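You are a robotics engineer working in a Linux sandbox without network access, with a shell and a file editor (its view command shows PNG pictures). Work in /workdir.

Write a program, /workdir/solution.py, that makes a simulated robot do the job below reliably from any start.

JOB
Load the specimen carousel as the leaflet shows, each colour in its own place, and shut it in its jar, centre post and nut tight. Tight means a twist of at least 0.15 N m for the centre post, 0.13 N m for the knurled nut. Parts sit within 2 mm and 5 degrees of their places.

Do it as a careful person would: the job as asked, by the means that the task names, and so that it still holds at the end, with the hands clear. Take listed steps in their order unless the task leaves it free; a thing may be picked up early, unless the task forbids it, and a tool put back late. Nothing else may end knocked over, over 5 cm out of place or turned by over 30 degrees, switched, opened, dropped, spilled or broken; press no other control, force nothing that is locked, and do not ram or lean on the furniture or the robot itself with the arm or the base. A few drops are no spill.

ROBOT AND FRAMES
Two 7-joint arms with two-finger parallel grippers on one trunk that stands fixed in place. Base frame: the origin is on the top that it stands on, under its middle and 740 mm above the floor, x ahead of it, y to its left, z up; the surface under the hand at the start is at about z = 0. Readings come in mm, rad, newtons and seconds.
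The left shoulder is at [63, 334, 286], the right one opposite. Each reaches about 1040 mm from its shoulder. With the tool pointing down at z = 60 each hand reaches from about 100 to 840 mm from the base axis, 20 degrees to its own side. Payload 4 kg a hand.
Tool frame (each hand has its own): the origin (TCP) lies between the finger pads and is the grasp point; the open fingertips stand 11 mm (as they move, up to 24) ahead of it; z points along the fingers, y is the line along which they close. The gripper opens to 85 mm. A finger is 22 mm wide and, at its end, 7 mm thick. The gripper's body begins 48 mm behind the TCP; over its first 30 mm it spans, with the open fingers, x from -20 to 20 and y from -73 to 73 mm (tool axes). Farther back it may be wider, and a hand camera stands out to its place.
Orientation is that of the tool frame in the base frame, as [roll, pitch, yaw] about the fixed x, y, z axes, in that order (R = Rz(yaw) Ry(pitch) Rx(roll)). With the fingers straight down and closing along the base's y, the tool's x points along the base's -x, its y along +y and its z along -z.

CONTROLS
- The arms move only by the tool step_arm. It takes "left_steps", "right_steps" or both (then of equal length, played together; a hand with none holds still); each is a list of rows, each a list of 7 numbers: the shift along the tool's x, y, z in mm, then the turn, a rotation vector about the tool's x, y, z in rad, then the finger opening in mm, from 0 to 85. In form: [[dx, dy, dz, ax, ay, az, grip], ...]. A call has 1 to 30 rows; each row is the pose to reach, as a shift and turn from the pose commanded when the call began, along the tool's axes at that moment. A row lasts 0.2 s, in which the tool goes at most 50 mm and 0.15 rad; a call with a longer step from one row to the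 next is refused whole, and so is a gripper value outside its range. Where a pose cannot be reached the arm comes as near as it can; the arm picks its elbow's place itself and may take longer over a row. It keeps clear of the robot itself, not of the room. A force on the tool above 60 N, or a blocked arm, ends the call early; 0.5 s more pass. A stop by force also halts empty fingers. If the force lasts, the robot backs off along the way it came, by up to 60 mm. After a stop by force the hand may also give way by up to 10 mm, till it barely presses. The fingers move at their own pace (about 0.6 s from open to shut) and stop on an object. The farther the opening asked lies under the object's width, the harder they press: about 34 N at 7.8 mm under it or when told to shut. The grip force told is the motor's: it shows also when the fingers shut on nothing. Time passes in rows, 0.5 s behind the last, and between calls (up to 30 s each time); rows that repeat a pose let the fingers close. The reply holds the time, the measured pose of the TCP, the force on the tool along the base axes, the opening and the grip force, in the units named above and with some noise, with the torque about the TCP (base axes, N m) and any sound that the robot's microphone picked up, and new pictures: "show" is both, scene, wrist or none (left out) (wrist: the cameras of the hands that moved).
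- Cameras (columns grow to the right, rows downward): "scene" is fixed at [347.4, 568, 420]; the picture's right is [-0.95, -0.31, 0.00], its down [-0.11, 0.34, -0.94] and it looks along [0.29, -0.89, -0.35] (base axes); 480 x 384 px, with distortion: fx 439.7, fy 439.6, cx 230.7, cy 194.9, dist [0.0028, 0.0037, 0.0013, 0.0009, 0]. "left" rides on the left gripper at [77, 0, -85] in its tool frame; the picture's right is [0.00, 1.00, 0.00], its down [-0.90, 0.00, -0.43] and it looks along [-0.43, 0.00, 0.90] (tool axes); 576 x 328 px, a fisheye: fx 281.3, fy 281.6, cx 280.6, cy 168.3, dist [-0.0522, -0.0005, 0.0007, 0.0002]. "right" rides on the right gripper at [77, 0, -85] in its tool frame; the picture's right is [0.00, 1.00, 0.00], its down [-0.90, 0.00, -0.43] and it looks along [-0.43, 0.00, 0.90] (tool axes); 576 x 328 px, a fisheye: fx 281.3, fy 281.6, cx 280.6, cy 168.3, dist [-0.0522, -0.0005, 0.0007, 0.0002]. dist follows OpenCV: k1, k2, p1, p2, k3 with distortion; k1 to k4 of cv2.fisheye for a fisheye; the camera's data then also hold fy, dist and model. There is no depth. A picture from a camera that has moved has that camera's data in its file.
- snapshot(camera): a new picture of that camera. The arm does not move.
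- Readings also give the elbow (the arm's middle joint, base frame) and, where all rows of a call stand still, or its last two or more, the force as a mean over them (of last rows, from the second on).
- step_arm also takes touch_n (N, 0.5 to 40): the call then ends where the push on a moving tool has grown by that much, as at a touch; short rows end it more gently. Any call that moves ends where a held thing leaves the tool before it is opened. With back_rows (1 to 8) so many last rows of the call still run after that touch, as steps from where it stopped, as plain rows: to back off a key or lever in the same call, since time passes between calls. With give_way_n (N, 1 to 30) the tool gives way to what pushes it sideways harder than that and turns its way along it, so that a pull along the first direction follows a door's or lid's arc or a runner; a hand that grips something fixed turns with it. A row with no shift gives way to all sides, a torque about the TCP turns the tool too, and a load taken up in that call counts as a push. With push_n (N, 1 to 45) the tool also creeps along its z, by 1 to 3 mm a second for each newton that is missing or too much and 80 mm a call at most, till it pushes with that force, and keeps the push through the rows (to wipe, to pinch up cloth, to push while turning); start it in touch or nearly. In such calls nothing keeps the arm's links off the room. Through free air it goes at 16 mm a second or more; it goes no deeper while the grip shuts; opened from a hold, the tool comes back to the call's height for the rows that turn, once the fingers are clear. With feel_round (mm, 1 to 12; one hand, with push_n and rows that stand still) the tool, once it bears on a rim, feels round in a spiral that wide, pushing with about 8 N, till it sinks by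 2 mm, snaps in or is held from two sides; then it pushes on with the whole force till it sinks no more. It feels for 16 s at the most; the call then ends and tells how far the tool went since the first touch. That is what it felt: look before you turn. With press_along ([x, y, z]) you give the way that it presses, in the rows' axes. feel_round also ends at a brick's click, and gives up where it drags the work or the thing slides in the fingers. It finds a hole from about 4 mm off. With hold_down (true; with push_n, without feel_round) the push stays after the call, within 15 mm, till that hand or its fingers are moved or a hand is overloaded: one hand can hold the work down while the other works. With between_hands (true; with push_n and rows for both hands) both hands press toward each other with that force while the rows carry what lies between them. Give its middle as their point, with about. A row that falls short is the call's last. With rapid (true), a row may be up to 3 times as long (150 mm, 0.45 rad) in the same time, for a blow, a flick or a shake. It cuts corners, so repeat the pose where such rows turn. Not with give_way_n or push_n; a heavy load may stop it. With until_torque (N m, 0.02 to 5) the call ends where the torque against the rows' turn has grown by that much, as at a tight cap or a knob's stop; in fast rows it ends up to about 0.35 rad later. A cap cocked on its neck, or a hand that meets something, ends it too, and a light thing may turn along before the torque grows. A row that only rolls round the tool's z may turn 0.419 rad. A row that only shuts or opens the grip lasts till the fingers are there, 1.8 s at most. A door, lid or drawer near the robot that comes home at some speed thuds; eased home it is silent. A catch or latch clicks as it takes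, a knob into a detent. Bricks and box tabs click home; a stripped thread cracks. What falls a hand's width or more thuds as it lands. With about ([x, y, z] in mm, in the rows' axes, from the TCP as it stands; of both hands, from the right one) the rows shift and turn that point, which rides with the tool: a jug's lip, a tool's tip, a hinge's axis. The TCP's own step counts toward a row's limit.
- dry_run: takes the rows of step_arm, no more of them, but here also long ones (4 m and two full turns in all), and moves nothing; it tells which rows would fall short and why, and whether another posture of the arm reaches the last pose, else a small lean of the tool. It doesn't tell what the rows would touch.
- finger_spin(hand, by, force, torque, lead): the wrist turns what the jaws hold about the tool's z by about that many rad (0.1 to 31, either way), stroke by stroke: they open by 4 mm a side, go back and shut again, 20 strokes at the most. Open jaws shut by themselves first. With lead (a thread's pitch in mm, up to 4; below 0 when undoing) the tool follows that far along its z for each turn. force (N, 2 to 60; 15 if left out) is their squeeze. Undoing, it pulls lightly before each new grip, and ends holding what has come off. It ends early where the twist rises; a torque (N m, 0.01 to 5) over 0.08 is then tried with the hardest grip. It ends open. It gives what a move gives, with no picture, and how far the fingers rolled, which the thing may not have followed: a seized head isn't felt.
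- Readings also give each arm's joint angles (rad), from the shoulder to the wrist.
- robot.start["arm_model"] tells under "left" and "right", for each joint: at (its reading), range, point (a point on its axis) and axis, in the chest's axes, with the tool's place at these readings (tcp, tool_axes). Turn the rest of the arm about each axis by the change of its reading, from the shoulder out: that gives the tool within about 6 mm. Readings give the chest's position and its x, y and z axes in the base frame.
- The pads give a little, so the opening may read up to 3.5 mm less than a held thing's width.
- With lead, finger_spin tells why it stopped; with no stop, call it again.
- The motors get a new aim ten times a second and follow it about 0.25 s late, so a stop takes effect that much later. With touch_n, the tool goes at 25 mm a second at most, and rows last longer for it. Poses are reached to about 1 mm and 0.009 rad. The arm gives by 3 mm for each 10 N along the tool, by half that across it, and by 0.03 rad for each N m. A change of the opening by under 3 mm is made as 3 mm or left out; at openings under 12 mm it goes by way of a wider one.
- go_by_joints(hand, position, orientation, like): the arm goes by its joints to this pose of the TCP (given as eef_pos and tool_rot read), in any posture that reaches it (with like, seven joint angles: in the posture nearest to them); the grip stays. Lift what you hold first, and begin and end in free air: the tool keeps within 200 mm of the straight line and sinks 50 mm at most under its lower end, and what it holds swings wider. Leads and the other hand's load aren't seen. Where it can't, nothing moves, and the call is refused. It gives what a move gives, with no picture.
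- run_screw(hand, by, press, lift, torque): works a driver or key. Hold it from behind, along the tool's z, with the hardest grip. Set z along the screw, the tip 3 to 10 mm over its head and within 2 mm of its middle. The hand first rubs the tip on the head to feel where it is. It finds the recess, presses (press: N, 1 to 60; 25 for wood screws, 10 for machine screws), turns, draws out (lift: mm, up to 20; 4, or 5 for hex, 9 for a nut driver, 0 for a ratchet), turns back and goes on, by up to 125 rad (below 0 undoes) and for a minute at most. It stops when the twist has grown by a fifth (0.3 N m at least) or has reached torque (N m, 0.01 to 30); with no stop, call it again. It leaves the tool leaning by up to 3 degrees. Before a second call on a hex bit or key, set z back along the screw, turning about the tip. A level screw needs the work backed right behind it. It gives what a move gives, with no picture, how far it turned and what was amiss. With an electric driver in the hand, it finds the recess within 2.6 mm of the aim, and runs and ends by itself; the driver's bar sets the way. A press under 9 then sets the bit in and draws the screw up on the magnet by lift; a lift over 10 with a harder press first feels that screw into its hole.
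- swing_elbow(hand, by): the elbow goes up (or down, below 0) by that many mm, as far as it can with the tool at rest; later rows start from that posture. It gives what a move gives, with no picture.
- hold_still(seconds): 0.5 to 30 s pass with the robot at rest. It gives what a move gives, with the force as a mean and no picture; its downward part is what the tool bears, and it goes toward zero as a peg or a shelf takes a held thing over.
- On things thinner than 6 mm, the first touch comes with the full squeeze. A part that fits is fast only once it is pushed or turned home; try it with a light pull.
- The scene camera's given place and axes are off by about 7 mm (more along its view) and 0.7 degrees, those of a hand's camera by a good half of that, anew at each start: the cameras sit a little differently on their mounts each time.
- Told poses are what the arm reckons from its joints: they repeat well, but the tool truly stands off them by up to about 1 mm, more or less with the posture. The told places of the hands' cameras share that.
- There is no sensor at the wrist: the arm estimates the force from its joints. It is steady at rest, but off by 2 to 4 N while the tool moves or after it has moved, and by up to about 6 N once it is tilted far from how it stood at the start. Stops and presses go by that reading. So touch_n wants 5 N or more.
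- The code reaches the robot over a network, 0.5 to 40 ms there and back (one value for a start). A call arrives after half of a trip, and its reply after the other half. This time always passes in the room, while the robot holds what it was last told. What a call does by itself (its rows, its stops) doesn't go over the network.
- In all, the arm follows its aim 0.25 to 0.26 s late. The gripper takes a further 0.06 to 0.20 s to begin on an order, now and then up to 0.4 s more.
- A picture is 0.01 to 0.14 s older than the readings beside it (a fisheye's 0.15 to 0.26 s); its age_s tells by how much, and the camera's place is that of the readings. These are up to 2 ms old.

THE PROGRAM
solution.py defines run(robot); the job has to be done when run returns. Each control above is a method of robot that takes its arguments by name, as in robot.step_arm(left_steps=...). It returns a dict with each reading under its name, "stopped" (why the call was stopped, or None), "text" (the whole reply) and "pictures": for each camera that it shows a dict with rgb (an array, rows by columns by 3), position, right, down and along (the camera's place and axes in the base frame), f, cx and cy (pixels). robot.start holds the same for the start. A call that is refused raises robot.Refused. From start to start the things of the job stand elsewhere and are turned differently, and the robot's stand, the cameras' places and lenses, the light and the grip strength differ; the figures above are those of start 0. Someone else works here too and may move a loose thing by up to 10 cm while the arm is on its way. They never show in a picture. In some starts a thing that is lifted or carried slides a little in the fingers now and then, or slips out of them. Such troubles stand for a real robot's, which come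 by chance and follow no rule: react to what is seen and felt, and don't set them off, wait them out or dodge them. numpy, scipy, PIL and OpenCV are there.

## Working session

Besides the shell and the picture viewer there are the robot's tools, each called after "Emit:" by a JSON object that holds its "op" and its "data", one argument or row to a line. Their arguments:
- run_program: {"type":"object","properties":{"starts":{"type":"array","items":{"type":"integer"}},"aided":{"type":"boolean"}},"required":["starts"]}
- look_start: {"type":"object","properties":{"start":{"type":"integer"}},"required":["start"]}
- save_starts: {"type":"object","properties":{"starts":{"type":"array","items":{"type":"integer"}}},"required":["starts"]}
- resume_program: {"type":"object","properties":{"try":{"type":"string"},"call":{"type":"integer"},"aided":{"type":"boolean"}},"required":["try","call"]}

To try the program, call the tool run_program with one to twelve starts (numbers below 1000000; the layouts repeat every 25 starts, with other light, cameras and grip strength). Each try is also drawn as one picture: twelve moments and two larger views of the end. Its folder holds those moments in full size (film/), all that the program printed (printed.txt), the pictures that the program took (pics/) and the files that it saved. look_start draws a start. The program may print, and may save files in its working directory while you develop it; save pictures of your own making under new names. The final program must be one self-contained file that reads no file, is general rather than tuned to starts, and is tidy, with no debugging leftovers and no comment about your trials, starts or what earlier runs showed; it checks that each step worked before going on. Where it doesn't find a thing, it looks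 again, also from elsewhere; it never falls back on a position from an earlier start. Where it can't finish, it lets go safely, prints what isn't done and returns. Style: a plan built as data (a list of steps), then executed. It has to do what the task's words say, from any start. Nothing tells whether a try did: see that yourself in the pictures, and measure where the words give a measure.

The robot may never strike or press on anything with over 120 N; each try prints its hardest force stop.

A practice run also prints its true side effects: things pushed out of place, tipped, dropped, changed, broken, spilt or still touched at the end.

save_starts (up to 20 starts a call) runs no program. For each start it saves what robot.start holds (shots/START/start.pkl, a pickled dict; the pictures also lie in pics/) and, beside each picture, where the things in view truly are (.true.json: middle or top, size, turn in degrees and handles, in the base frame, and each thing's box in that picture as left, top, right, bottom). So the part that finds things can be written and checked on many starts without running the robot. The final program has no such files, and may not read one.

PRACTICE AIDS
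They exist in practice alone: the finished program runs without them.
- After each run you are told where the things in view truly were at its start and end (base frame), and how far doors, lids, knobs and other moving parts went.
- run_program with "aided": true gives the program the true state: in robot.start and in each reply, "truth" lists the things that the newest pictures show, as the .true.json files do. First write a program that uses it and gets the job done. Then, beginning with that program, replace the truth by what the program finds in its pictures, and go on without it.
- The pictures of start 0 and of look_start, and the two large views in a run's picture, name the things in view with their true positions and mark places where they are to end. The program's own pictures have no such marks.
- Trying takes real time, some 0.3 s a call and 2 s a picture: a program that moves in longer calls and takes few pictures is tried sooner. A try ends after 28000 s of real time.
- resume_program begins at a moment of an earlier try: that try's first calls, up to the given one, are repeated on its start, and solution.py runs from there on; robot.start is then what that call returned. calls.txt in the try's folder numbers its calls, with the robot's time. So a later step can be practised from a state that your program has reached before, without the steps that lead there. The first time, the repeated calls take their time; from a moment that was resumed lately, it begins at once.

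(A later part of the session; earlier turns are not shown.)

```bash
cd /workdir && wc -l src/*.py && cat build.sh dev.py choose.py && cat src/a_head.py
```

```text
  144 src/a_head.py
  308 src/b_see.py
   98 src/c_find.py
  161 src/d_arm.py
   94 src/e_bench.py
  235 src/f_hand.py
  154 src/g_job.py
   69 src/h_plan.py
 1263 total
#!/bin/bash
# ./build.sh        -> development solution.py ; ./build.sh final -> tidy solution.py
cd /workdir
if [ "$1" = final ]; then cat src/[a-y]_*.py | grep -v '# dev$' > solution.py
else (cat src/[a-y]_*.py dev.py; echo "LAYOUTS = $(cat layouts.txt)"; cat ${1:-choose.py}) > solution.py; fi
python3 -m py_compile solution.py && python3 -m pyflakes solution.py 2>/dev/null; wc -l solution.py


# ---- development harness
import pickle, time
np.set_printoptions(precision=2, suppress=True, linewidth=220)
class Dev:
    def __init__(s): s.n = 0; s.texts = []; s.meta = {}; s.job = None; s.file = None; s.t0 = time.time()
    def begin(s, robot):
        s.robot = robot; s.start = robot.start; s.Refused = robot.Refused; s.file = open("log.txt", "w")
        s.layout = int(np.linalg.norm(np.array(LAYOUTS) - robot.start["right_eef_pos"], axis=1).argmin())
        return s
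    def __getattr__(s, name):
        def call(**kw):
            s.n += 1
            r = getattr(s.robot, name)(**kw)
            rest = " ".join(l for l in r["text"].split("\n") if not l.startswith(("left_", "right_", "time", "chest", "right joints", "left joints")))
            s.texts.append(rest)
            if "right_eef_pos" in r:
                o = {k: v for k, v in kw.items() if not k.endswith("steps") and k not in ("hand", "like", "position", "orientation", "press_along")}
                log("  #%d %s[%d] %s t=%.1f p=%s rot=%s F=%s Tz=%.2f w=%.1f/%.0f q=%s %s" % (s.n, name[:4], len(kw.get("right_steps", ())), o, r["time"], r["right_eef_pos"], np.round(r["right_tool_rot"], 3).tolist(), r["right_contact_force"], r["right_ft_torque"][2], r["right_width"], r["right_grasp_force"], np.round(r["right_joint angles"], 1), rest[:260]))
                if s.job:
                    j = s.job; h = j.hand
                    s.meta[s.n] = dict(pos=r["right_eef_pos"], rot=r["right_tool_rot"], width=r["right_width"], mount=h.camera.mount, grey=h.camera.grey, held=h.held and h.held.name, hold=None if h.hold is None else h.hold.copy(), base=j.bench.base.pose, rack=list(j.bench.rack), free_top=list(j.bench.free_top), grip=h.arm.grip,
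                                       parts={p.name: (p.kind, p.paint, None if p.pose is None else p.pose.copy(), p.seat) for p in j.bench.parts})
                    if s.n % 5 == 0: s.end()
            return r
        return call
    def end(s): pickle.dump(s.meta, open("meta.pkl", "wb"))
    def twist_test(s, job):
        arm = job.arm; w = arm.width
        def tz(n=6): return np.mean([s.robot.hold_still(seconds=0.5)["right_ft_torque"][2] for _ in range(n)])
        if VARIANT != "twist": return
        st = arm.stance
        if arm.roll < -2.3: arm.move(st + [0, 0, 0, 1.0, 0]); st = arm.stance
        t0 = tz(); arm.jaws(0); t1 = tz(); out = []
        for a in (0.03, 0.1, 0.3):
            arm.move(st - [0, 0, 0, a, 0]); out.append((a, round(float(st[3] - arm.stance_of(arm.pose)[3]), 3), round(tz(), 3)))
        arm.jaws(w); log("twist open %.3f shut %.3f" % (t0, t1), out, "open %.3f" % tz())
    def choose(s, job, plan):
        s.job = job
        return choose(s, job, plan)
DEV = Dev()
def log(*a):
    if DEV.file: print("[%d]" % (time.time() - DEV.t0), *a, file=DEV.file, flush=True)
VARIANT = 0
def drop_test(job, part, seat):
    hand, arm = job.hand, job.arm; rng = np.random.default_rng(DEV.n)
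    hand.take(part)
    goal = raised(hand.release_stance((job.bench.base.pose @ seat)[:3, 3], arm.stance[3]), ENTRY[part.kind] + 21)
    lift, *corners = hand.route(goal, arm.width)
    st = [arm.within_reach(x) for x in along(arm.stance, [lift], 20) + along(lift, [*corners, goal], 40)]
    k = int(rng.integers(1, len(st) - 1)); st = st[:k + 3]; inv = np.linalg.inv(arm.aim); rows = []
    for i, x in enumerate(st):
        d = inv @ tool_pose(x); rows.append([*d[:3, 3].tolist(), *Rotation.from_matrix(d[:3, :3]).as_rotvec().tolist(), 0.0 if i < k else part.shape.width + 10.0])
    arm.note(job.robot.step_arm(right_steps=rows), tool_pose(st[-1])); arm.grip = rows[-1][6]; arm.true_up()
    hand.held = None; at = st[min(k + 1, len(st) - 1)][:3]; part.pose = None
    log("DROP", part.name, "row", k, "at", st[k][:3], at)
    hand.travel(np.r_[at[:2], 150, 0, 0.1], grip=OPEN)
def look_all(job):
    c = job.bench.base.pose[:3, 3]
    for x, y, h in ((0, 0, 0), (0, 0, 1.3), (0, 130, 1.3), (0, 130, -1), (-40, 260, 0), (110, 0, 0), (110, 0, -1.2)):
        job.hand.travel(job.arm.within_reach(np.r_[c[0] + x, c[1] + y, 125, h, 0]), grip=OPEN)
def choose(s, job, plan):
    global VARIANT
    of = lambda *kinds: [st for st in plan if not st.arguments or st.arguments[0].kind in kinds]
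    if s.layout in (0, 20): return of("plate", "stub")
    if s.layout in (1, 2):
        rest = [st for st in plan if st.arguments and st.arguments[0].kind in (("stub",) if s.layout == 1 else ("stub", "mount", "collar", "nut", "post"))]
        return of("plate") + [Step("drop", drop_test, st.arguments[:2]) for st in rest] + [Step("look", look_all)]
    if s.layout in (3, 4): VARIANT = "twist"
    return plan
"""Load the specimen carousel as its leaflet shows and shut it in its jar.

The right hand does the work and looks with its own camera. Every part is a turned shape, so it is
found and measured by fitting its outline to the edges in the pictures. Lengths are in mm, and a
pose is a 4 x 4 matrix in the base frame.
"""
from dataclasses import dataclass
from functools import cached_property, lru_cache

import cv2
import numpy as np
from scipy.ndimage import gaussian_filter1d, maximum_filter
from scipy.optimize import least_squares
from scipy.spatial.transform import Rotation

# ---------------------------------------------------------------- the parts


@dataclass(frozen=True)
class Shape:
    """A turned part. Heights count from the face that it rests on."""
    drums: tuple        # its cylinders: (radius, bottom, top)
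    marks: tuple        # further circles on its top faces: (radius, height)
    face: tuple         # the top face that shows its colour: (inner radius, outer radius, height)
    width: float = 0    # between the fingers
    tips: float = 0     # height of the fingertips when it is held

    @property
    def radius(self):
        return max(drum[0] for drum in self.drums)

    @property
    def top(self):
        return max(drum[2] for drum in self.drums)

    @property
    def bottom(self):
        return min(drum[1] for drum in self.drums)


SHAPES = {
    "base": Shape(((95, 0, 15), (52, 15, 20), (4, 20, 55)), (), (55, 95, 15)),
    "rack": Shape(((34, 0, 12),), (), (0, 34, 12)),       # the piece of it round one hole
    "plate": Shape(((80, 0, 10), (11, 10, 24)), ((4.4, 24),), (50, 80, 10), 22, 12),
    "post": Shape(((10, 0, 22), (3, 22, 50)), (), (4, 10, 22), 20, 5),
    "mount": Shape(((12.5, 0, 18),), ((4.6, 19),), (5.5, 12.5, 18), 25, 8.5),
    "collar": Shape(((15, 0, 10),), ((10.4, 10),), (10.4, 15, 10), 30, 1.5),
    "stub": Shape(((9, 0, 6), (8, 6, 10), (1.6, -8, 0)), (), (0, 8, 10), 18, 1.5),
    "lid": Shape(((90, 0, 52), (14, 52, 66)), ((3.3, 66),), (4.5, 14, 66), 28, 54),
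    "nut": Shape(((15.5, 0, 15),), (), (0, 15.5, 15), 31, 3),
}
SEAL = (87.5, 16)           # the red ring on the base: radius, height
KEY_CIRCLE = 42             # the key pin and its red-ringed hole lie this far from the axis
KEY_RING, KEY_PIN_TOP = 5.8, 31
PLATE_SEAT, PLATE_TOP, RACK_TOP = 20, 30, 12

# ---------------------------------------------------------------- geometry

UP = np.array([0.0, 0.0, 1.0])


def pose_of(position, axes=np.eye(3)):
    pose = np.eye(4)
    pose[:3, :3], pose[:3, 3] = axes, position
    return pose


def moved(pose, points):
    return np.asarray(points, float) @ pose[:3, :3].T + pose[:3, 3]


def turn(vector):
    return Rotation.from_rotvec(vector).as_matrix()


def unit(vector):
    return vector / np.maximum(np.linalg.norm(vector, axis=-1, keepdims=True), 1e-9)


def wrapped(angle):
    return (angle + np.pi) % (2 * np.pi) - np.pi


def yaw_of(pose):
    return np.arctan2(pose[1, 0], pose[0, 0])


def polar(radius, angle, height=0.0):
    return np.stack(np.broadcast_arrays(radius * np.cos(angle), radius * np.sin(angle), height), -1)


def circle(radius, height, spacing=1.2, most=120):
    """Points on a level circle about the z axis, and its direction at each."""
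    angles = np.linspace(0, 2 * np.pi, int(np.clip(2 * np.pi * radius / spacing, 16, most)), endpoint=False)
    return polar(radius, angles, height), polar(1.0, angles + np.pi / 2)


def hidden(drums, points, eye):
    """Which points the drums hide from the eye, all in the drums' own frame."""
    ray = eye - points
    covered = np.zeros(len(points), bool)
    rise = np.where(np.abs(ray[:, 2]) < 1e-6, 1e-6, ray[:, 2])
    nearest = -(points[:, :2] * ray[:, :2]).sum(1) / np.maximum((ray[:, :2] ** 2).sum(1), 1e-9)
    for radius, bottom, top in drums:
        ends = (np.array([[bottom + 0.2], [top - 0.2]]) - points[:, 2]) / rise
        first, last = np.maximum(ends.min(0), 0), np.minimum(ends.max(0), 1)
        closest = points[:, :2] + np.clip(nearest, first, last)[:, None] * ray[:, :2]
        covered |= (first < last) & (np.linalg.norm(closest, axis=1) < radius - 0.2)
    return covered


def outline(shape, eye):
    """The edges of a shape that show from the eye, in its own frame: points and directions."""
    bearing, distance = np.arctan2(eye[1], eye[0]), np.hypot(eye[0], eye[1])
    pieces = [circle(*mark) for mark in shape.marks if eye[2] > mark[1]]
    for radius, bottom, top in shape.drums:
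        spread = np.arccos(min(radius / max(distance, 1e-6), 1))
        for height, face_shows in ((top, eye[2] > top), (bottom, eye[2] < bottom)):
            points, directions = circle(radius, height)
            shows = face_shows | (np.abs(wrapped(np.arctan2(points[:, 1], points[:, 0]) - bearing)) < spread)
            pieces.append((points[shows], directions[shows]))
        count = int((top - bottom) * distance / np.linalg.norm(eye) / 1.2)
        for side in (-spread, spread) if spread and count else ():
            heights = bottom + (top - bottom) * (np.arange(count) + 0.5) / count
            pieces.append((polar(radius, bearing + side, heights), np.tile(UP, (count, 1))))
    points, directions = (np.concatenate(column) for column in zip(*pieces))
    shows = ~hidden(shape.drums, points, eye)
    return points[shows], directions[shows]


def tip_lead(opening):
    """How far the fingertips stand ahead of the TCP; they swing on links 57 mm long."""
    return np.sqrt(57 ** 2 - (opening / 2 - 5) ** 2) - 32.4


def finger_blocks(opening):
    """The corners of the convex blocks that make up both fingers, in the tool frame."""
    gap, tip = opening / 2, tip_lead(opening)
    profiles = [(11, [(gap, tip), (gap + 8, tip), (gap + 15, tip - 16), (gap + 16, tip - 40), (gap, tip - 40)]),
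                (14, [(gap, tip - 38), (gap + 16, tip - 34), (gap + 33, tip - 46), (gap + 33, tip - 60), (gap, tip - 60)]),
                (20, [(gap + 1, tip - 40), (gap + 14, tip - 40), (22, -78), (5, -78)]),
                (11, [(gap + 20, tip - 48), (gap + 33, tip - 46), (72, -68 - opening / 5), (50, -85)])]
    return [np.array([(x, side * y, z) for x in (-half, half) for y, z in profile])
            for half, profile in profiles for side in (-1, 1)]
```

```bash
cd /workdir && cat src/b_see.py
```

```text
# ---------------------------------------------------------------- pictures


class Camera:
    """The hand's fisheye: its lens, its place on the tool and the colour it gives the bench."""

    def __init__(self, picture, tool):
        self.focal = np.array([picture["f"], picture["fy"]])
        self.middle = np.array([picture["cx"], picture["cy"]])
        self.bend = np.r_[picture["dist"][::-1], 1.0]
        axes = Rotation.from_matrix(np.column_stack([picture[name] for name in ("right", "down", "along")]))
        self.mount = np.linalg.inv(tool) @ pose_of(picture["position"], axes.as_matrix())
        self.grey = np.full(3, 140, np.float32)
        rows, columns = picture["rgb"].shape[:2]
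        self.field = np.zeros((rows, columns), np.uint8)
        cv2.circle(self.field, tuple(int(v) for v in self.middle), int(0.485 * columns), 1, -1)
        self.field[:2] = self.field[-2:] = 0

    def pixels(self, points):
        off_axis = np.maximum(np.hypot(points[..., 0], points[..., 1]), 1e-9)
        angle = np.minimum(np.arctan2(off_axis, points[..., 2]), 1.6)
        scale = angle * np.polyval(self.bend, angle ** 2) / off_axis
        return points[..., :2] * scale[..., None] * self.focal + self.middle

    def clear_of_fingers(self, opening):
        mask = self.field.copy()
        for block in finger_blocks(opening):
            edges = np.linspace(block[:, None], block[None], 4).reshape(-1, 3)
            hull = cv2.convexHull(self.pixels(moved(np.linalg.inv(self.mount), edges)).round().astype(np.int32))
            cv2.fillConvexPoly(mask, hull, 0)
        return mask


def sample(image, pixels, method=cv2.INTER_LINEAR):
    grid = pixels.astype(np.float32).reshape(-1, pixels.shape[-2], 2)
    return cv2.remap(image, grid, None, method).reshape(pixels.shape[:-1] + image.shape[2:])


class View:
    """One picture, with the pose of the tool when it was taken."""

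    def __init__(self, camera, rgb, tool, opening):
        self.camera, self.rgb, self.tool, self.opening = camera, rgb, tool, opening

    @cached_property
    def image(self):
        """The colours, scaled so that the bench is (1, 1, 1)."""
        return self.rgb.astype(np.float32) / self.camera.grey

    @cached_property
    def slopes(self):
        smooth = cv2.GaussianBlur(self.image, (0, 0), 0.8)
        return [cv2.Sobel(smooth, -1, *order, scale=1 / 8) for order in ((1, 0), (0, 1))]

    @cached_property
    def clear(self):
        return self.camera.clear_of_fingers(self.opening)

    @property
    def eye(self):
        return self.tool @ self.camera.mount

    def project(self, points):
        return self.camera.pixels(moved(np.linalg.inv(self.eye), points))

    def sees(self, pixels):
        return sample(self.clear, pixels, cv2.INTER_NEAREST) > 0

    def across(self, points, directions):
        """Where an edge lies in the picture, and the direction across it there."""
        pixels = self.project(points)
        along = unit(self.project(points + 0.1 * directions) - pixels)
        return pixels, np.column_stack([along[:, 1], -along[:, 0]])

    def level(self, xs, ys, height):
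        """The picture as a map of a level plane, indexed [x, y], and where the map is valid."""
        pixels = self.project(np.stack(np.broadcast_arrays(xs[:, None], ys[None], height), -1))
        return sample(self.image, pixels), self.sees(pixels)

    def colours(self, points):
        pixels = self.project(points)
        return sample(self.image, pixels)[self.sees(pixels)]


def redness(colours):
    return (colours[..., 0] - colours[..., 1]) / (colours[..., 0] + colours[..., 1] + 0.5)


@dataclass
class Trace:
    """What a picture shows along an expected edge."""
    view: View
    points: np.ndarray      # the model points whose edge was found
    pixels: np.ndarray
    normals: np.ndarray
    sought: int             # how many model points were in sight

    def misfit(self, pose):
        return ((self.view.project(moved(pose, self.points)) - self.pixels) * self.normals).sum(1)


def trace(view, pose, points, directions, reach, sort="edge"):
    """Look across an expected line, up to reach pixels, for an edge or for the middle of a red stripe."""
    pixels, normals = view.across(moved(pose, points), directions @ pose[:3, :3].T)
    offsets = np.arange(-reach - 2, reach + 2.01, 0.25)
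    lines = pixels[:, None] + offsets[:, None] * normals[:, None]
    if not len(lines):
        return Trace(view, points, pixels, normals, 0)
    colours = sample(view.image, lines)
    if sort == "stripe":
        strength, least = gaussian_filter1d(redness(colours), 3, axis=1), 0.06
    else:
        strength, least = 4 * np.linalg.norm(gaussian_filter1d(colours, 2, axis=1, order=1), axis=2), 0.035
    offsets, strength = offsets[7:-7], strength[:, 7:-7]
    before, at, after = strength[:, :-2], strength[:, 1:-1], strength[:, 2:]
    peaks = np.where((at >= before) & (at >= after), at, 0)
    best = np.arange(len(lines)), (peaks * np.exp(-0.7 * (offsets[1:-1] / reach) ** 2)).argmax(1)
    shift = (before[best] - after[best]) / (2 * (before[best] + after[best] - 2 * at[best]) - 1e-9)
    found = pixels + (offsets[1:-1][best[1]] + 0.25 * np.clip(shift, -1, 1))[:, None] * normals
    in_sight = view.sees(lines).all(1)
    good = in_sight & (peaks[best] > least)
    return Trace(view, points[good], found[good], normals[good], int(in_sight.sum()))


def shifted(pose, change, axes=np.eye(3)):
    """The pose after a shift along, and a turn about, the given axes."""
    return pose_of(pose[:3, 3] + axes @ change[:3], turn(axes @ change[3:]) @ pose[:3, :3])


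def settle(tracer, pose, leeway, reaches, axes=np.eye(3), expected=None):
    """Fit a pose to what tracer(pose, reach) finds; leeway tells how far each of its six values may stray.

    Returns the pose and the share of the lines in sight that the pictures bear out."""
    expected = pose if expected is None else expected
    leeway = np.asarray(leeway, float)
    basis = np.diag(leeway)[:, leeway > 0]
    start = np.r_[axes.T @ (pose[:3, 3] - expected[:3, 3]),
                  axes.T @ Rotation.from_matrix(pose[:3, :3] @ expected[:3, :3].T).as_rotvec()]
    values = np.linalg.pinv(basis) @ start
    for reach in reaches:
        traces = tracer(shifted(expected, basis @ values, axes), reach)

        def misfits(trial):
            at = shifted(expected, basis @ trial, axes)
            return np.concatenate([t.misfit(at) for t in traces])

        for _ in range(3):
            errors = misfits(values)
            slopes = np.column_stack([(misfits(values + step) - errors) / 1e-3 for step in 1e-3 * np.eye(len(values))])
            weights = 1 / (1 + (errors / (0.3 * reach)) ** 2)
            values = values - np.linalg.solve(slopes.T @ (weights[:, None] * slopes) + np.eye(len(values)),
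                                              slopes.T @ (weights * errors) + values)
    borne_out = (np.abs(misfits(values)) < 0.9).sum() / max(sum(t.sought for t in traces), 25)
    return shifted(expected, basis @ values, axes), borne_out


def outline_from(view, shape, pose):
    return outline(shape, moved(np.linalg.inv(pose), view.eye[:3, 3]))


def best_shift(views, shape, pose, shifts):
    """The pose under the one of the shifts that lays the shape's outline best on the pictures' edges."""
    total, count = np.zeros(len(shifts)), np.zeros(len(shifts))
    for view in views:
        points, directions = outline_from(view, shape, pose)
        points = moved(pose, points)
        normals = view.across(points, directions @ pose[:3, :3].T)[1]
        pixels = view.project(points + shifts[:, None])
        strength = np.linalg.norm(sum(sample(slope, pixels) * normals[:, [k]] for k, slope in enumerate(view.slopes)), axis=2)
        in_sight = view.sees(pixels)
        total += (in_sight * strength / (strength + 0.1)).sum(1)
        count += in_sight.sum(1)
    return pose_of(pose[:3, 3] + shifts[np.argmax(total / (count + 20))], pose[:3, :3])


def grid(span, step, first=np.eye(3)[0], second=np.eye(3)[1]):
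    values = np.arange(-span, span + step / 2, step)
    return (values[:, None, None] * first + values[None, :, None] * second).reshape(-1, 3)


def shape_tracer(views, shape):
    return lambda pose, reach: [trace(view, pose, *outline_from(view, shape, pose), reach) for view in views]


def fit_standing(views, shape, pose, span=4):
    """Measure where a part stands whose level is known."""
    pose = best_shift(views, shape, pose, grid(span, 0.5))
    return settle(shape_tracer(views, shape), pose, (3, 3, 0, 0, 0, 0), (1.5, 1.25))


# ---------------------------------------------------------------- the base and the plate


def seal_traces(views, pose, reach, occluders=()):
    traces = []
    for view in views:
        points, directions = circle(*SEAL)
        shows = in_the_open(view, moved(pose, points), occluders)
        traces.append(trace(view, pose, points[shows], directions[shows], reach, "stripe"))
    return traces


def in_the_open(view, points, occluders):
    """Which points are not hidden by one of the (shape, pose) pairs."""
    shows = np.ones(len(points), bool)
    for shape, pose in occluders:
        inverse = np.linalg.inv(pose)
        drums = [(radius + 1.5, bottom, top + 1) for radius, bottom, top in shape.drums]
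        shows &= ~hidden(drums, moved(inverse, points), moved(inverse, view.eye[:3, 3]))
    return shows


def plate_traces(views, pose, reach, occluders=(), lift=0):
    """The rim of the plate, which lies lift above the pose, and the red ring round its key hole, on the x axis."""
    radius, _, top = SHAPES["plate"].drums[0]
    ring, ring_directions = circle(KEY_RING, lift + top)
    lines = [(*circle(radius, lift + top), "edge"), (ring + (KEY_CIRCLE, 0, 0), ring_directions, "stripe")]
    traces = []
    for view in views:
        for points, directions, sort in lines:
            shows = in_the_open(view, moved(pose, points), occluders)
            traces.append(trace(view, pose, points[shows], directions[shows], reach, sort))
    return traces


def key_bearing(views, centre, mark):
    """The bearing about centre at which the red mark, given as points about its own middle, shows best."""
    bearings = np.radians(np.arange(0, 360, 0.5))
    total, count = np.zeros(len(bearings)), np.zeros(len(bearings))
    for view in views:
        pixels = view.project(centre + polar(KEY_CIRCLE, bearings)[:, None] + mark)
        in_sight = view.sees(pixels)
        total += (redness(sample(view.image, pixels)) * in_sight).sum(1)
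        count += in_sight.sum(1)
    red = total / (count + 0.1 * len(mark))
    excess = np.maximum(red - (red.max() + np.median(red)) / 2, 0)
    excess *= np.abs(wrapped(bearings - bearings[red.argmax()])) < 0.2
    return np.angle(excess @ np.exp(1j * bearings)), red.max() - np.median(red)


def key_pin_bearing(views, centre):
    mark = np.concatenate([circle(2.2, height)[0] for height in np.linspace(PLATE_SEAT + 1, KEY_PIN_TOP, 5)])
    return key_bearing(views, centre, mark)


def key_hole_bearing(views, centre):
    return key_bearing(views, centre, circle(KEY_RING, SHAPES["plate"].drums[0][2])[0])


def ring_kernel(radius):
    offsets = np.arange(-int(radius) - 3, int(radius) + 4)
    spots = offsets[:, None] + 1j * offsets[None]
    weights = np.exp(-0.5 * (np.abs(spots) - radius) ** 2)
    return (weights / weights.sum()).astype(np.float32), np.angle(spots)


def convolved(image, kernel):
    return cv2.filter2D(image.astype(np.float32), -1, kernel.astype(np.float32), borderType=cv2.BORDER_CONSTANT)


def find_seal(views, centre, span):
    """The middle of the base, by its red ring, and how well that shows."""
    xs, ys = (np.arange(c - span - 100, c + span + 100) for c in centre[:2])
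    kernel = ring_kernel(SEAL[0])[0]
    best, place = 0, None
    for view in views:
        image, valid = view.level(xs, ys, SEAL[1])
        red = redness(image)
        stripe = np.clip(cv2.GaussianBlur(red, (0, 0), 1.5) - cv2.GaussianBlur(red, (0, 0), 6), 0, 0.04) * valid
        score = convolved(stripe / 0.04, kernel)
        i, j = np.unravel_index(score.argmax(), score.shape)
        if score[i, j] > best:
            best, place = score[i, j], np.array([xs[i], ys[j], 0])
    return place, best


def bench_colour(views, base):
    around = np.concatenate([circle(radius, 0)[0] for radius in range(115, 160, 5)]) + base
    raw = []
    for view in views:
        pixels = view.project(around)
        raw.append(sample(view.rgb, pixels)[view.sees(pixels)])
    return np.median(np.concatenate(raw), axis=0).astype(np.float32)


def calibrate(views, base):
    """Correct the camera's place on the tool from pictures of the base's red ring.

    Returns the middle of the base and the share of the ring that the pictures bear out."""
    camera = views[0].camera
    given, leeway = camera.mount, np.array([4, 4, 4, 0.007, 0.007, 0.007])

    def adopt(values):
        camera.mount = given @ shifted(np.eye(4), values[:6] * leeway)
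        return pose_of(base + np.r_[values[6:], 0])

    def misfits(values):
        pose = adopt(values)
        return np.concatenate([t.misfit(pose) for t in traces] + [values[:6]])

    values = np.zeros(8)
    for reach in (14, 8, 4, 2, 2):
        traces = seal_traces(views, adopt(values), reach)
        values = least_squares(misfits, values, loss="soft_l1", f_scale=0.4).x
    borne_out = min((np.abs(t.misfit(adopt(values))) < 1).sum() / max(t.sought, 1) for t in traces if t.sought > 30)
    return adopt(values)[:3, 3], borne_out
```

```bash
cd /workdir && cat src/c_find.py src/d_arm.py
```

```text
# ---------------------------------------------------------------- telling the parts apart

# hue in degrees with its leeway, then the ranges of saturation and of brightness (the bench has 1)
PAINTS = {
    "yellow": (54, 12, (0.45, 1), (0.6, 9)), "orange": (25, 11, (0.45, 1), (0.6, 9)),
    "red": (3, 11, (0.45, 1), (0.5, 9)), "pink": (345, 14, (0.15, 0.45), (0.8, 9)),
    "purple": (283, 20, (0.3, 1), (0.4, 9)), "blue": (228, 18, (0.3, 1), (0.4, 9)),
    "teal": (178, 18, (0.3, 1), (0.5, 9)), "green": (125, 22, (0.25, 1), (0.4, 9)),
    "brass": (46, 11, (0.3, 1), (0.5, 9)), "copper": (27, 13, (0.22, 1), (0.5, 9)),
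    "white": (0, 999, (0, 0.13), (0.95, 9)), "black": (0, 999, (0, 0.15), (0, 0.7)),
    "bench": (0, 999, (0, 0.07), (0.6, 1.4)), "grey": (0, 999, (0, 0.1), (0, 9)),
}


def tint(colours):
    """Hue, saturation and brightness of a patch; highlights have little say in it."""
    chroma = colours @ np.exp(2j * np.pi / 3 * np.arange(3))
    brightness = colours.max(1)
    return (np.degrees(np.angle(chroma.sum())) % 360,
            np.percentile(np.abs(chroma) / (brightness + 0.1), 70), np.median(brightness))


def within(value, low, high, fade):
    return np.exp(-(max(low - value, value - high, 0) / fade) ** 2)


def paint_match(colours, paint):
    if len(colours) < 8:
        return 0
    hue, saturation, brightness = tint(colours)
    wanted, leeway, saturations, brightnesses = PAINTS[paint]
    off = abs((hue - wanted + 180) % 360 - 180)
    return (within(off, 0, leeway / 2, leeway) * within(saturation, *saturations, 0.06)
            * within(brightness, *brightnesses, 0.15))


def colours_at(views, shape, pose, points):
    """The colours at those of the points, given in the part's frame, that the part doesn't hide."""
    found = [np.zeros((0, 3))]
    for view in views:
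        shows = ~hidden(shape.drums, points, moved(np.linalg.inv(pose), view.eye[:3, 3]))
        if shows.any():
            found.append(view.colours(moved(pose, points[shows])))
    return np.concatenate(found)


def coat(views, shape, pose):
    """The colours of the part's face and of the wall below it."""
    inner, outer, height = shape.face
    depth = height - next(bottom for _, bottom, top in shape.drums if top == height)
    face = [circle(radius, height, 3)[0] for radius in np.linspace(inner + 1, outer - 1, 3)]
    wall = [circle(outer, height - share * depth, 3)[0] for share in (0.2, 0.4, 0.6)]
    return colours_at(views, shape, pose, np.concatenate(face + wall))


def ground_match(views, shape, pose):
    """How much the surface round a standing part looks like one that it may stand on."""
    around = colours_at(views, shape, pose, circle(shape.radius + 6, 0, 2)[0])
    if len(around) < 8:
        return 0
    return paint_match(np.tile(np.median(around, axis=0), (8, 1)), "bench" if pose[2, 3] < 5 else "grey")


def circle_map(view, xs, ys, radius, height):
    """For each spot of a level plane, how much of a circle about it runs along edges, and how much is in sight."""
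    image, valid = view.level(xs, ys, height)
    image = cv2.GaussianBlur(image, (0, 0), 0.8)
    slope = cv2.Sobel(image, -1, 0, 1, scale=1 / 8) + 1j * cv2.Sobel(image, -1, 1, 0, scale=1 / 8)
    lie = (slope ** 2).sum(2) / ((np.abs(slope) ** 2).sum(2) + 0.015 ** 2) * valid
    weights, angles = ring_kernel(radius)
    return (convolved(lie.real, weights * np.cos(2 * angles)) + convolved(lie.imag, weights * np.sin(2 * angles)),
            convolved(valid, weights))


def candidates(views, shape, centre, span):
    """Spots within span of centre, and on its level, at which the circles of the shape's top show."""
    reach = int(span + shape.face[1] + 4)
    xs, ys = (np.arange(-reach, reach + 1) + c for c in centre[:2])
    rings = [(shape.face[1], shape.face[2]), *shape.marks]
    maps = [circle_map(view, xs, ys, radius, centre[2] + height) for view in views for radius, height in rings]
    score = sum(m[0] for m in maps) / (sum(m[1] for m in maps) + 0.2 * len(rings))
    peaks = np.argwhere((score == maximum_filter(score, 9)) & (score > 0.2))
    spots = [np.array([xs[i], ys[j], centre[2]]) for i, j in sorted(peaks, key=lambda ij: -score[tuple(ij)])]
    return [spot for spot in spots if np.abs(spot - centre).max() <= span][:200]


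def sightings(views, shape, paint, spots):
    """The poses at these spots that suit a standing part of this shape and paint, with their merit, the best first."""
    found = []
    for spot in spots:
        pose = pose_of(spot)
        match = paint_match(coat(views, shape, pose), paint)
        if match > 0.3 and ground_match(views, shape, pose) > 0.3 and len(found) < 12:
            pose, share = fit_standing(views, shape, pose, 2)
            found.append((share * paint_match(coat(views, shape, pose), paint) * ground_match(views, shape, pose), pose))
    return sorted(found, key=lambda sighting: -sighting[0])


# ---------------------------------------------------------------- the arm
#
# The fingers always close along a level line, so five numbers, a "stance", tell how the tool stands:
# x, y, z, the heading of its camera side, and the tilt of the fingers toward that heading.

WRIST_TO_TCP, REACH = 310, 718      # REACH: from the shoulder to the wrist, with the elbow still bent
GIVE = 0.35                         # mm that the arm gives for each newton
OPEN, SHUT = 85, 0


class Trouble(Exception):
    """A step didn't go as planned and has to be begun again."""


def tool_pose(stance):
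    return pose_of(stance[:3], turn(stance[3] * UP) @ turn([0, -stance[4], 0]) @ np.diag([1, -1, -1]))


def displaced(stance, shift):
    return stance + np.r_[shift, 0, 0]


def raised(stance, height):
    return displaced(stance, height * UP)


def backed_off(stance, distance):
    return displaced(stance, -distance * tool_pose(stance)[:3, 2])


def between(start, goal, stride, swing=0.14):
    """Stances from start, which is left out, to goal."""
    change = goal - start
    count = int(max(np.linalg.norm(change[:3]) / stride, np.linalg.norm(change[3:]) / swing) + 0.999) or 1
    return [start + change * (k + 1) / count for k in range(count)]


def along(start, corners, stride, swing=0.14):
    return [stance for pair in zip([start, *corners], corners) for stance in between(*pair, stride, swing)]


def slack_taken_up(stance):
    """Corners that end at stance with every joint turning the same way each time, so that its play repeats."""
    return [displaced(stance, (0, 2.5, 9)), raised(stance, 4), stance]


class Arm:
    """One arm: what it last reported, and the pose that it was last told to take."""

    def __init__(self, robot, side):
        self.robot, self.side, self.grip = robot, side, OPEN
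        chest = pose_of(robot.start["chest position"], np.transpose(robot.start["chest axes"]))
        self.shoulder = moved(chest, robot.start["arm_model"][side]["point"][1])
        self.note(robot.start)

    def note(self, reply, aim=None):
        def reading(name):
            return np.array(reply[f"{self.side}_{name}"], float)

        self.reply, self.stopped = reply, reply["stopped"]
        self.pose = pose_of(reading("eef_pos"), Rotation.from_euler("xyz", reading("tool_rot")).as_matrix())
        self.width, self.roll = float(reading("width")), reading("joint angles")[6]
        self.aim = self.pose if aim is None else aim

    def true_up(self):
        """In free air the tool stands where it was told to, so let the one inform the other."""
        shift = (self.pose - self.aim)[:3, 3]
        twist = Rotation.from_matrix(self.pose[:3, :3] @ self.aim[:3, :3].T).as_rotvec()
        share = 1 if np.linalg.norm(shift) > 2.5 or np.linalg.norm(twist) > 0.02 else 0.25
        self.aim = shifted(self.aim, share * np.r_[shift, twist])

    def stance_of(self, pose):
        about = self.bearing(pose[:3, 3]) + self.roll
        heading = about + wrapped(np.arctan2(pose[0, 1], -pose[1, 1]) - about)
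        return np.r_[pose[:3, 3], heading, np.arctan2(pose[2, 0], -pose[2, 2])]

    @property
    def stance(self):
        return self.stance_of(self.aim)

    def bearing(self, position):
        """The heading at which the wrist's last joint is in the middle of its range."""
        return np.arctan2(position[1] - self.shoulder[1], position[0] - self.shoulder[0])

    def overreach(self, stance):
        """The level shift that would bring the stance within reach."""
        wrist = backed_off(stance, WRIST_TO_TCP)[:3] - self.shoulder
        excess = np.hypot(*wrist[:2]) - np.sqrt(max(REACH ** 2 - wrist[2] ** 2, 0))
        return -max(excess, 0) * unit(np.r_[wrist[:2], 0])

    def reaches(self, stance):
        return not self.overreach(stance).any()

    def within_reach(self, stance):
        return displaced(stance, self.overreach(stance))

    def play(self, stances, grip=None, **options):
        """Go through the stances, a row each; tell whether the arm came to the end."""
        self.grip = self.grip if grip is None else grip
        for first in range(0, len(stances), 30):
            poses = [tool_pose(stance) for stance in stances[first:first + 30]]
            steps = [np.linalg.inv(self.aim) @ pose for pose in poses]
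            rows = [[*step[:3, 3].tolist(), *Rotation.from_matrix(step[:3, :3]).as_rotvec().tolist(), float(self.grip)]
                    for step in steps]
            last = first + 30 >= len(stances)
            asked = {name: value for name, value in options.items() if last or name != "show"}
            start = self.aim
            self.note(self.robot.step_arm(**{f"{self.side}_steps": rows}, **asked), poses[-1])
            if self.stopped:
                self.aim = self.left_at([start, *poses]) if "row's line" in self.stopped else self.pose
                return False
        return True

    def left_at(self, poses):
        """The pose on the rows' line that lies nearest to the tool."""
        line = np.concatenate([np.linspace(*pair, 20) for pair in zip(poses, poses[1:])])
        nearest = line[(np.linalg.norm(line[:, :3, 3] - self.pose[:3, 3], axis=1)
                        + 30 * np.linalg.norm(line[:, :3, :3] - self.pose[:3, :3], axis=(1, 2))).argmin()]
        return pose_of(nearest[:3, 3], Rotation.from_matrix(nearest[:3, :3]).as_matrix())

    def move(self, *corners, stride=40, **options):
        return self.play(along(self.stance, corners, stride), **options)

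    def jaws(self, grip):
        self.grip = grip
        self.note(self.robot.step_arm(**{f"{self.side}_steps": [[0, 0, 0, 0, 0, 0, float(grip)]]}), self.aim)

    def press(self, force, rows=5, **options):
        """Push straight down with that force."""
        down = (-UP @ self.aim[:3, :3]).tolist()
        still = [[0, 0, 0, 0, 0, 0, float(self.grip)]] * rows
        self.note(self.robot.step_arm(**{f"{self.side}_steps": still}, push_n=force, press_along=down, **options))
        self.aim = shifted(self.pose, np.r_[-GIVE * force * UP, 0, 0, 0])

    def go_by_joints(self, stance, posture):
        pose = tool_pose(stance)
        self.note(self.robot.go_by_joints(hand=self.side, position=pose[:3, 3].tolist(), like=list(posture),
                                          orientation=Rotation.from_matrix(pose[:3, :3]).as_euler("xyz").tolist()))


@lru_cache(maxsize=None)
def hand_points(opening):
    """Points on the fingers, the gripper's body and its camera, in the tool frame."""
    points = []
    for block in finger_blocks(opening):
        profile = block[:len(block) // 2]
        for corner, following in zip(profile, np.roll(profile, 1, axis=0)):
            edge = np.linspace(corner, following, int(np.linalg.norm(following - corner) / 5) + 2)[1:]
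            points += [edge * (share, 1, 1) for share in np.linspace(-1, 1, 5)]
    points += [circle(radius, height, 6)[0] for radius, height in ((8, -48), (18, -48), (32, -70), (45, -85), (45, -130))]
    points.append(grid(25, 6.25) + (77, 0, -68))
    return np.concatenate(points)


@lru_cache(maxsize=None)
def part_points(shape):
    """Points on a part's surface, in its own frame."""
    return np.concatenate([circle(radius, height, 4, 60)[0] for radius, bottom, top in shape.drums
                           for height in np.linspace(bottom, top, 2 + int((top - bottom) / 15))])
```

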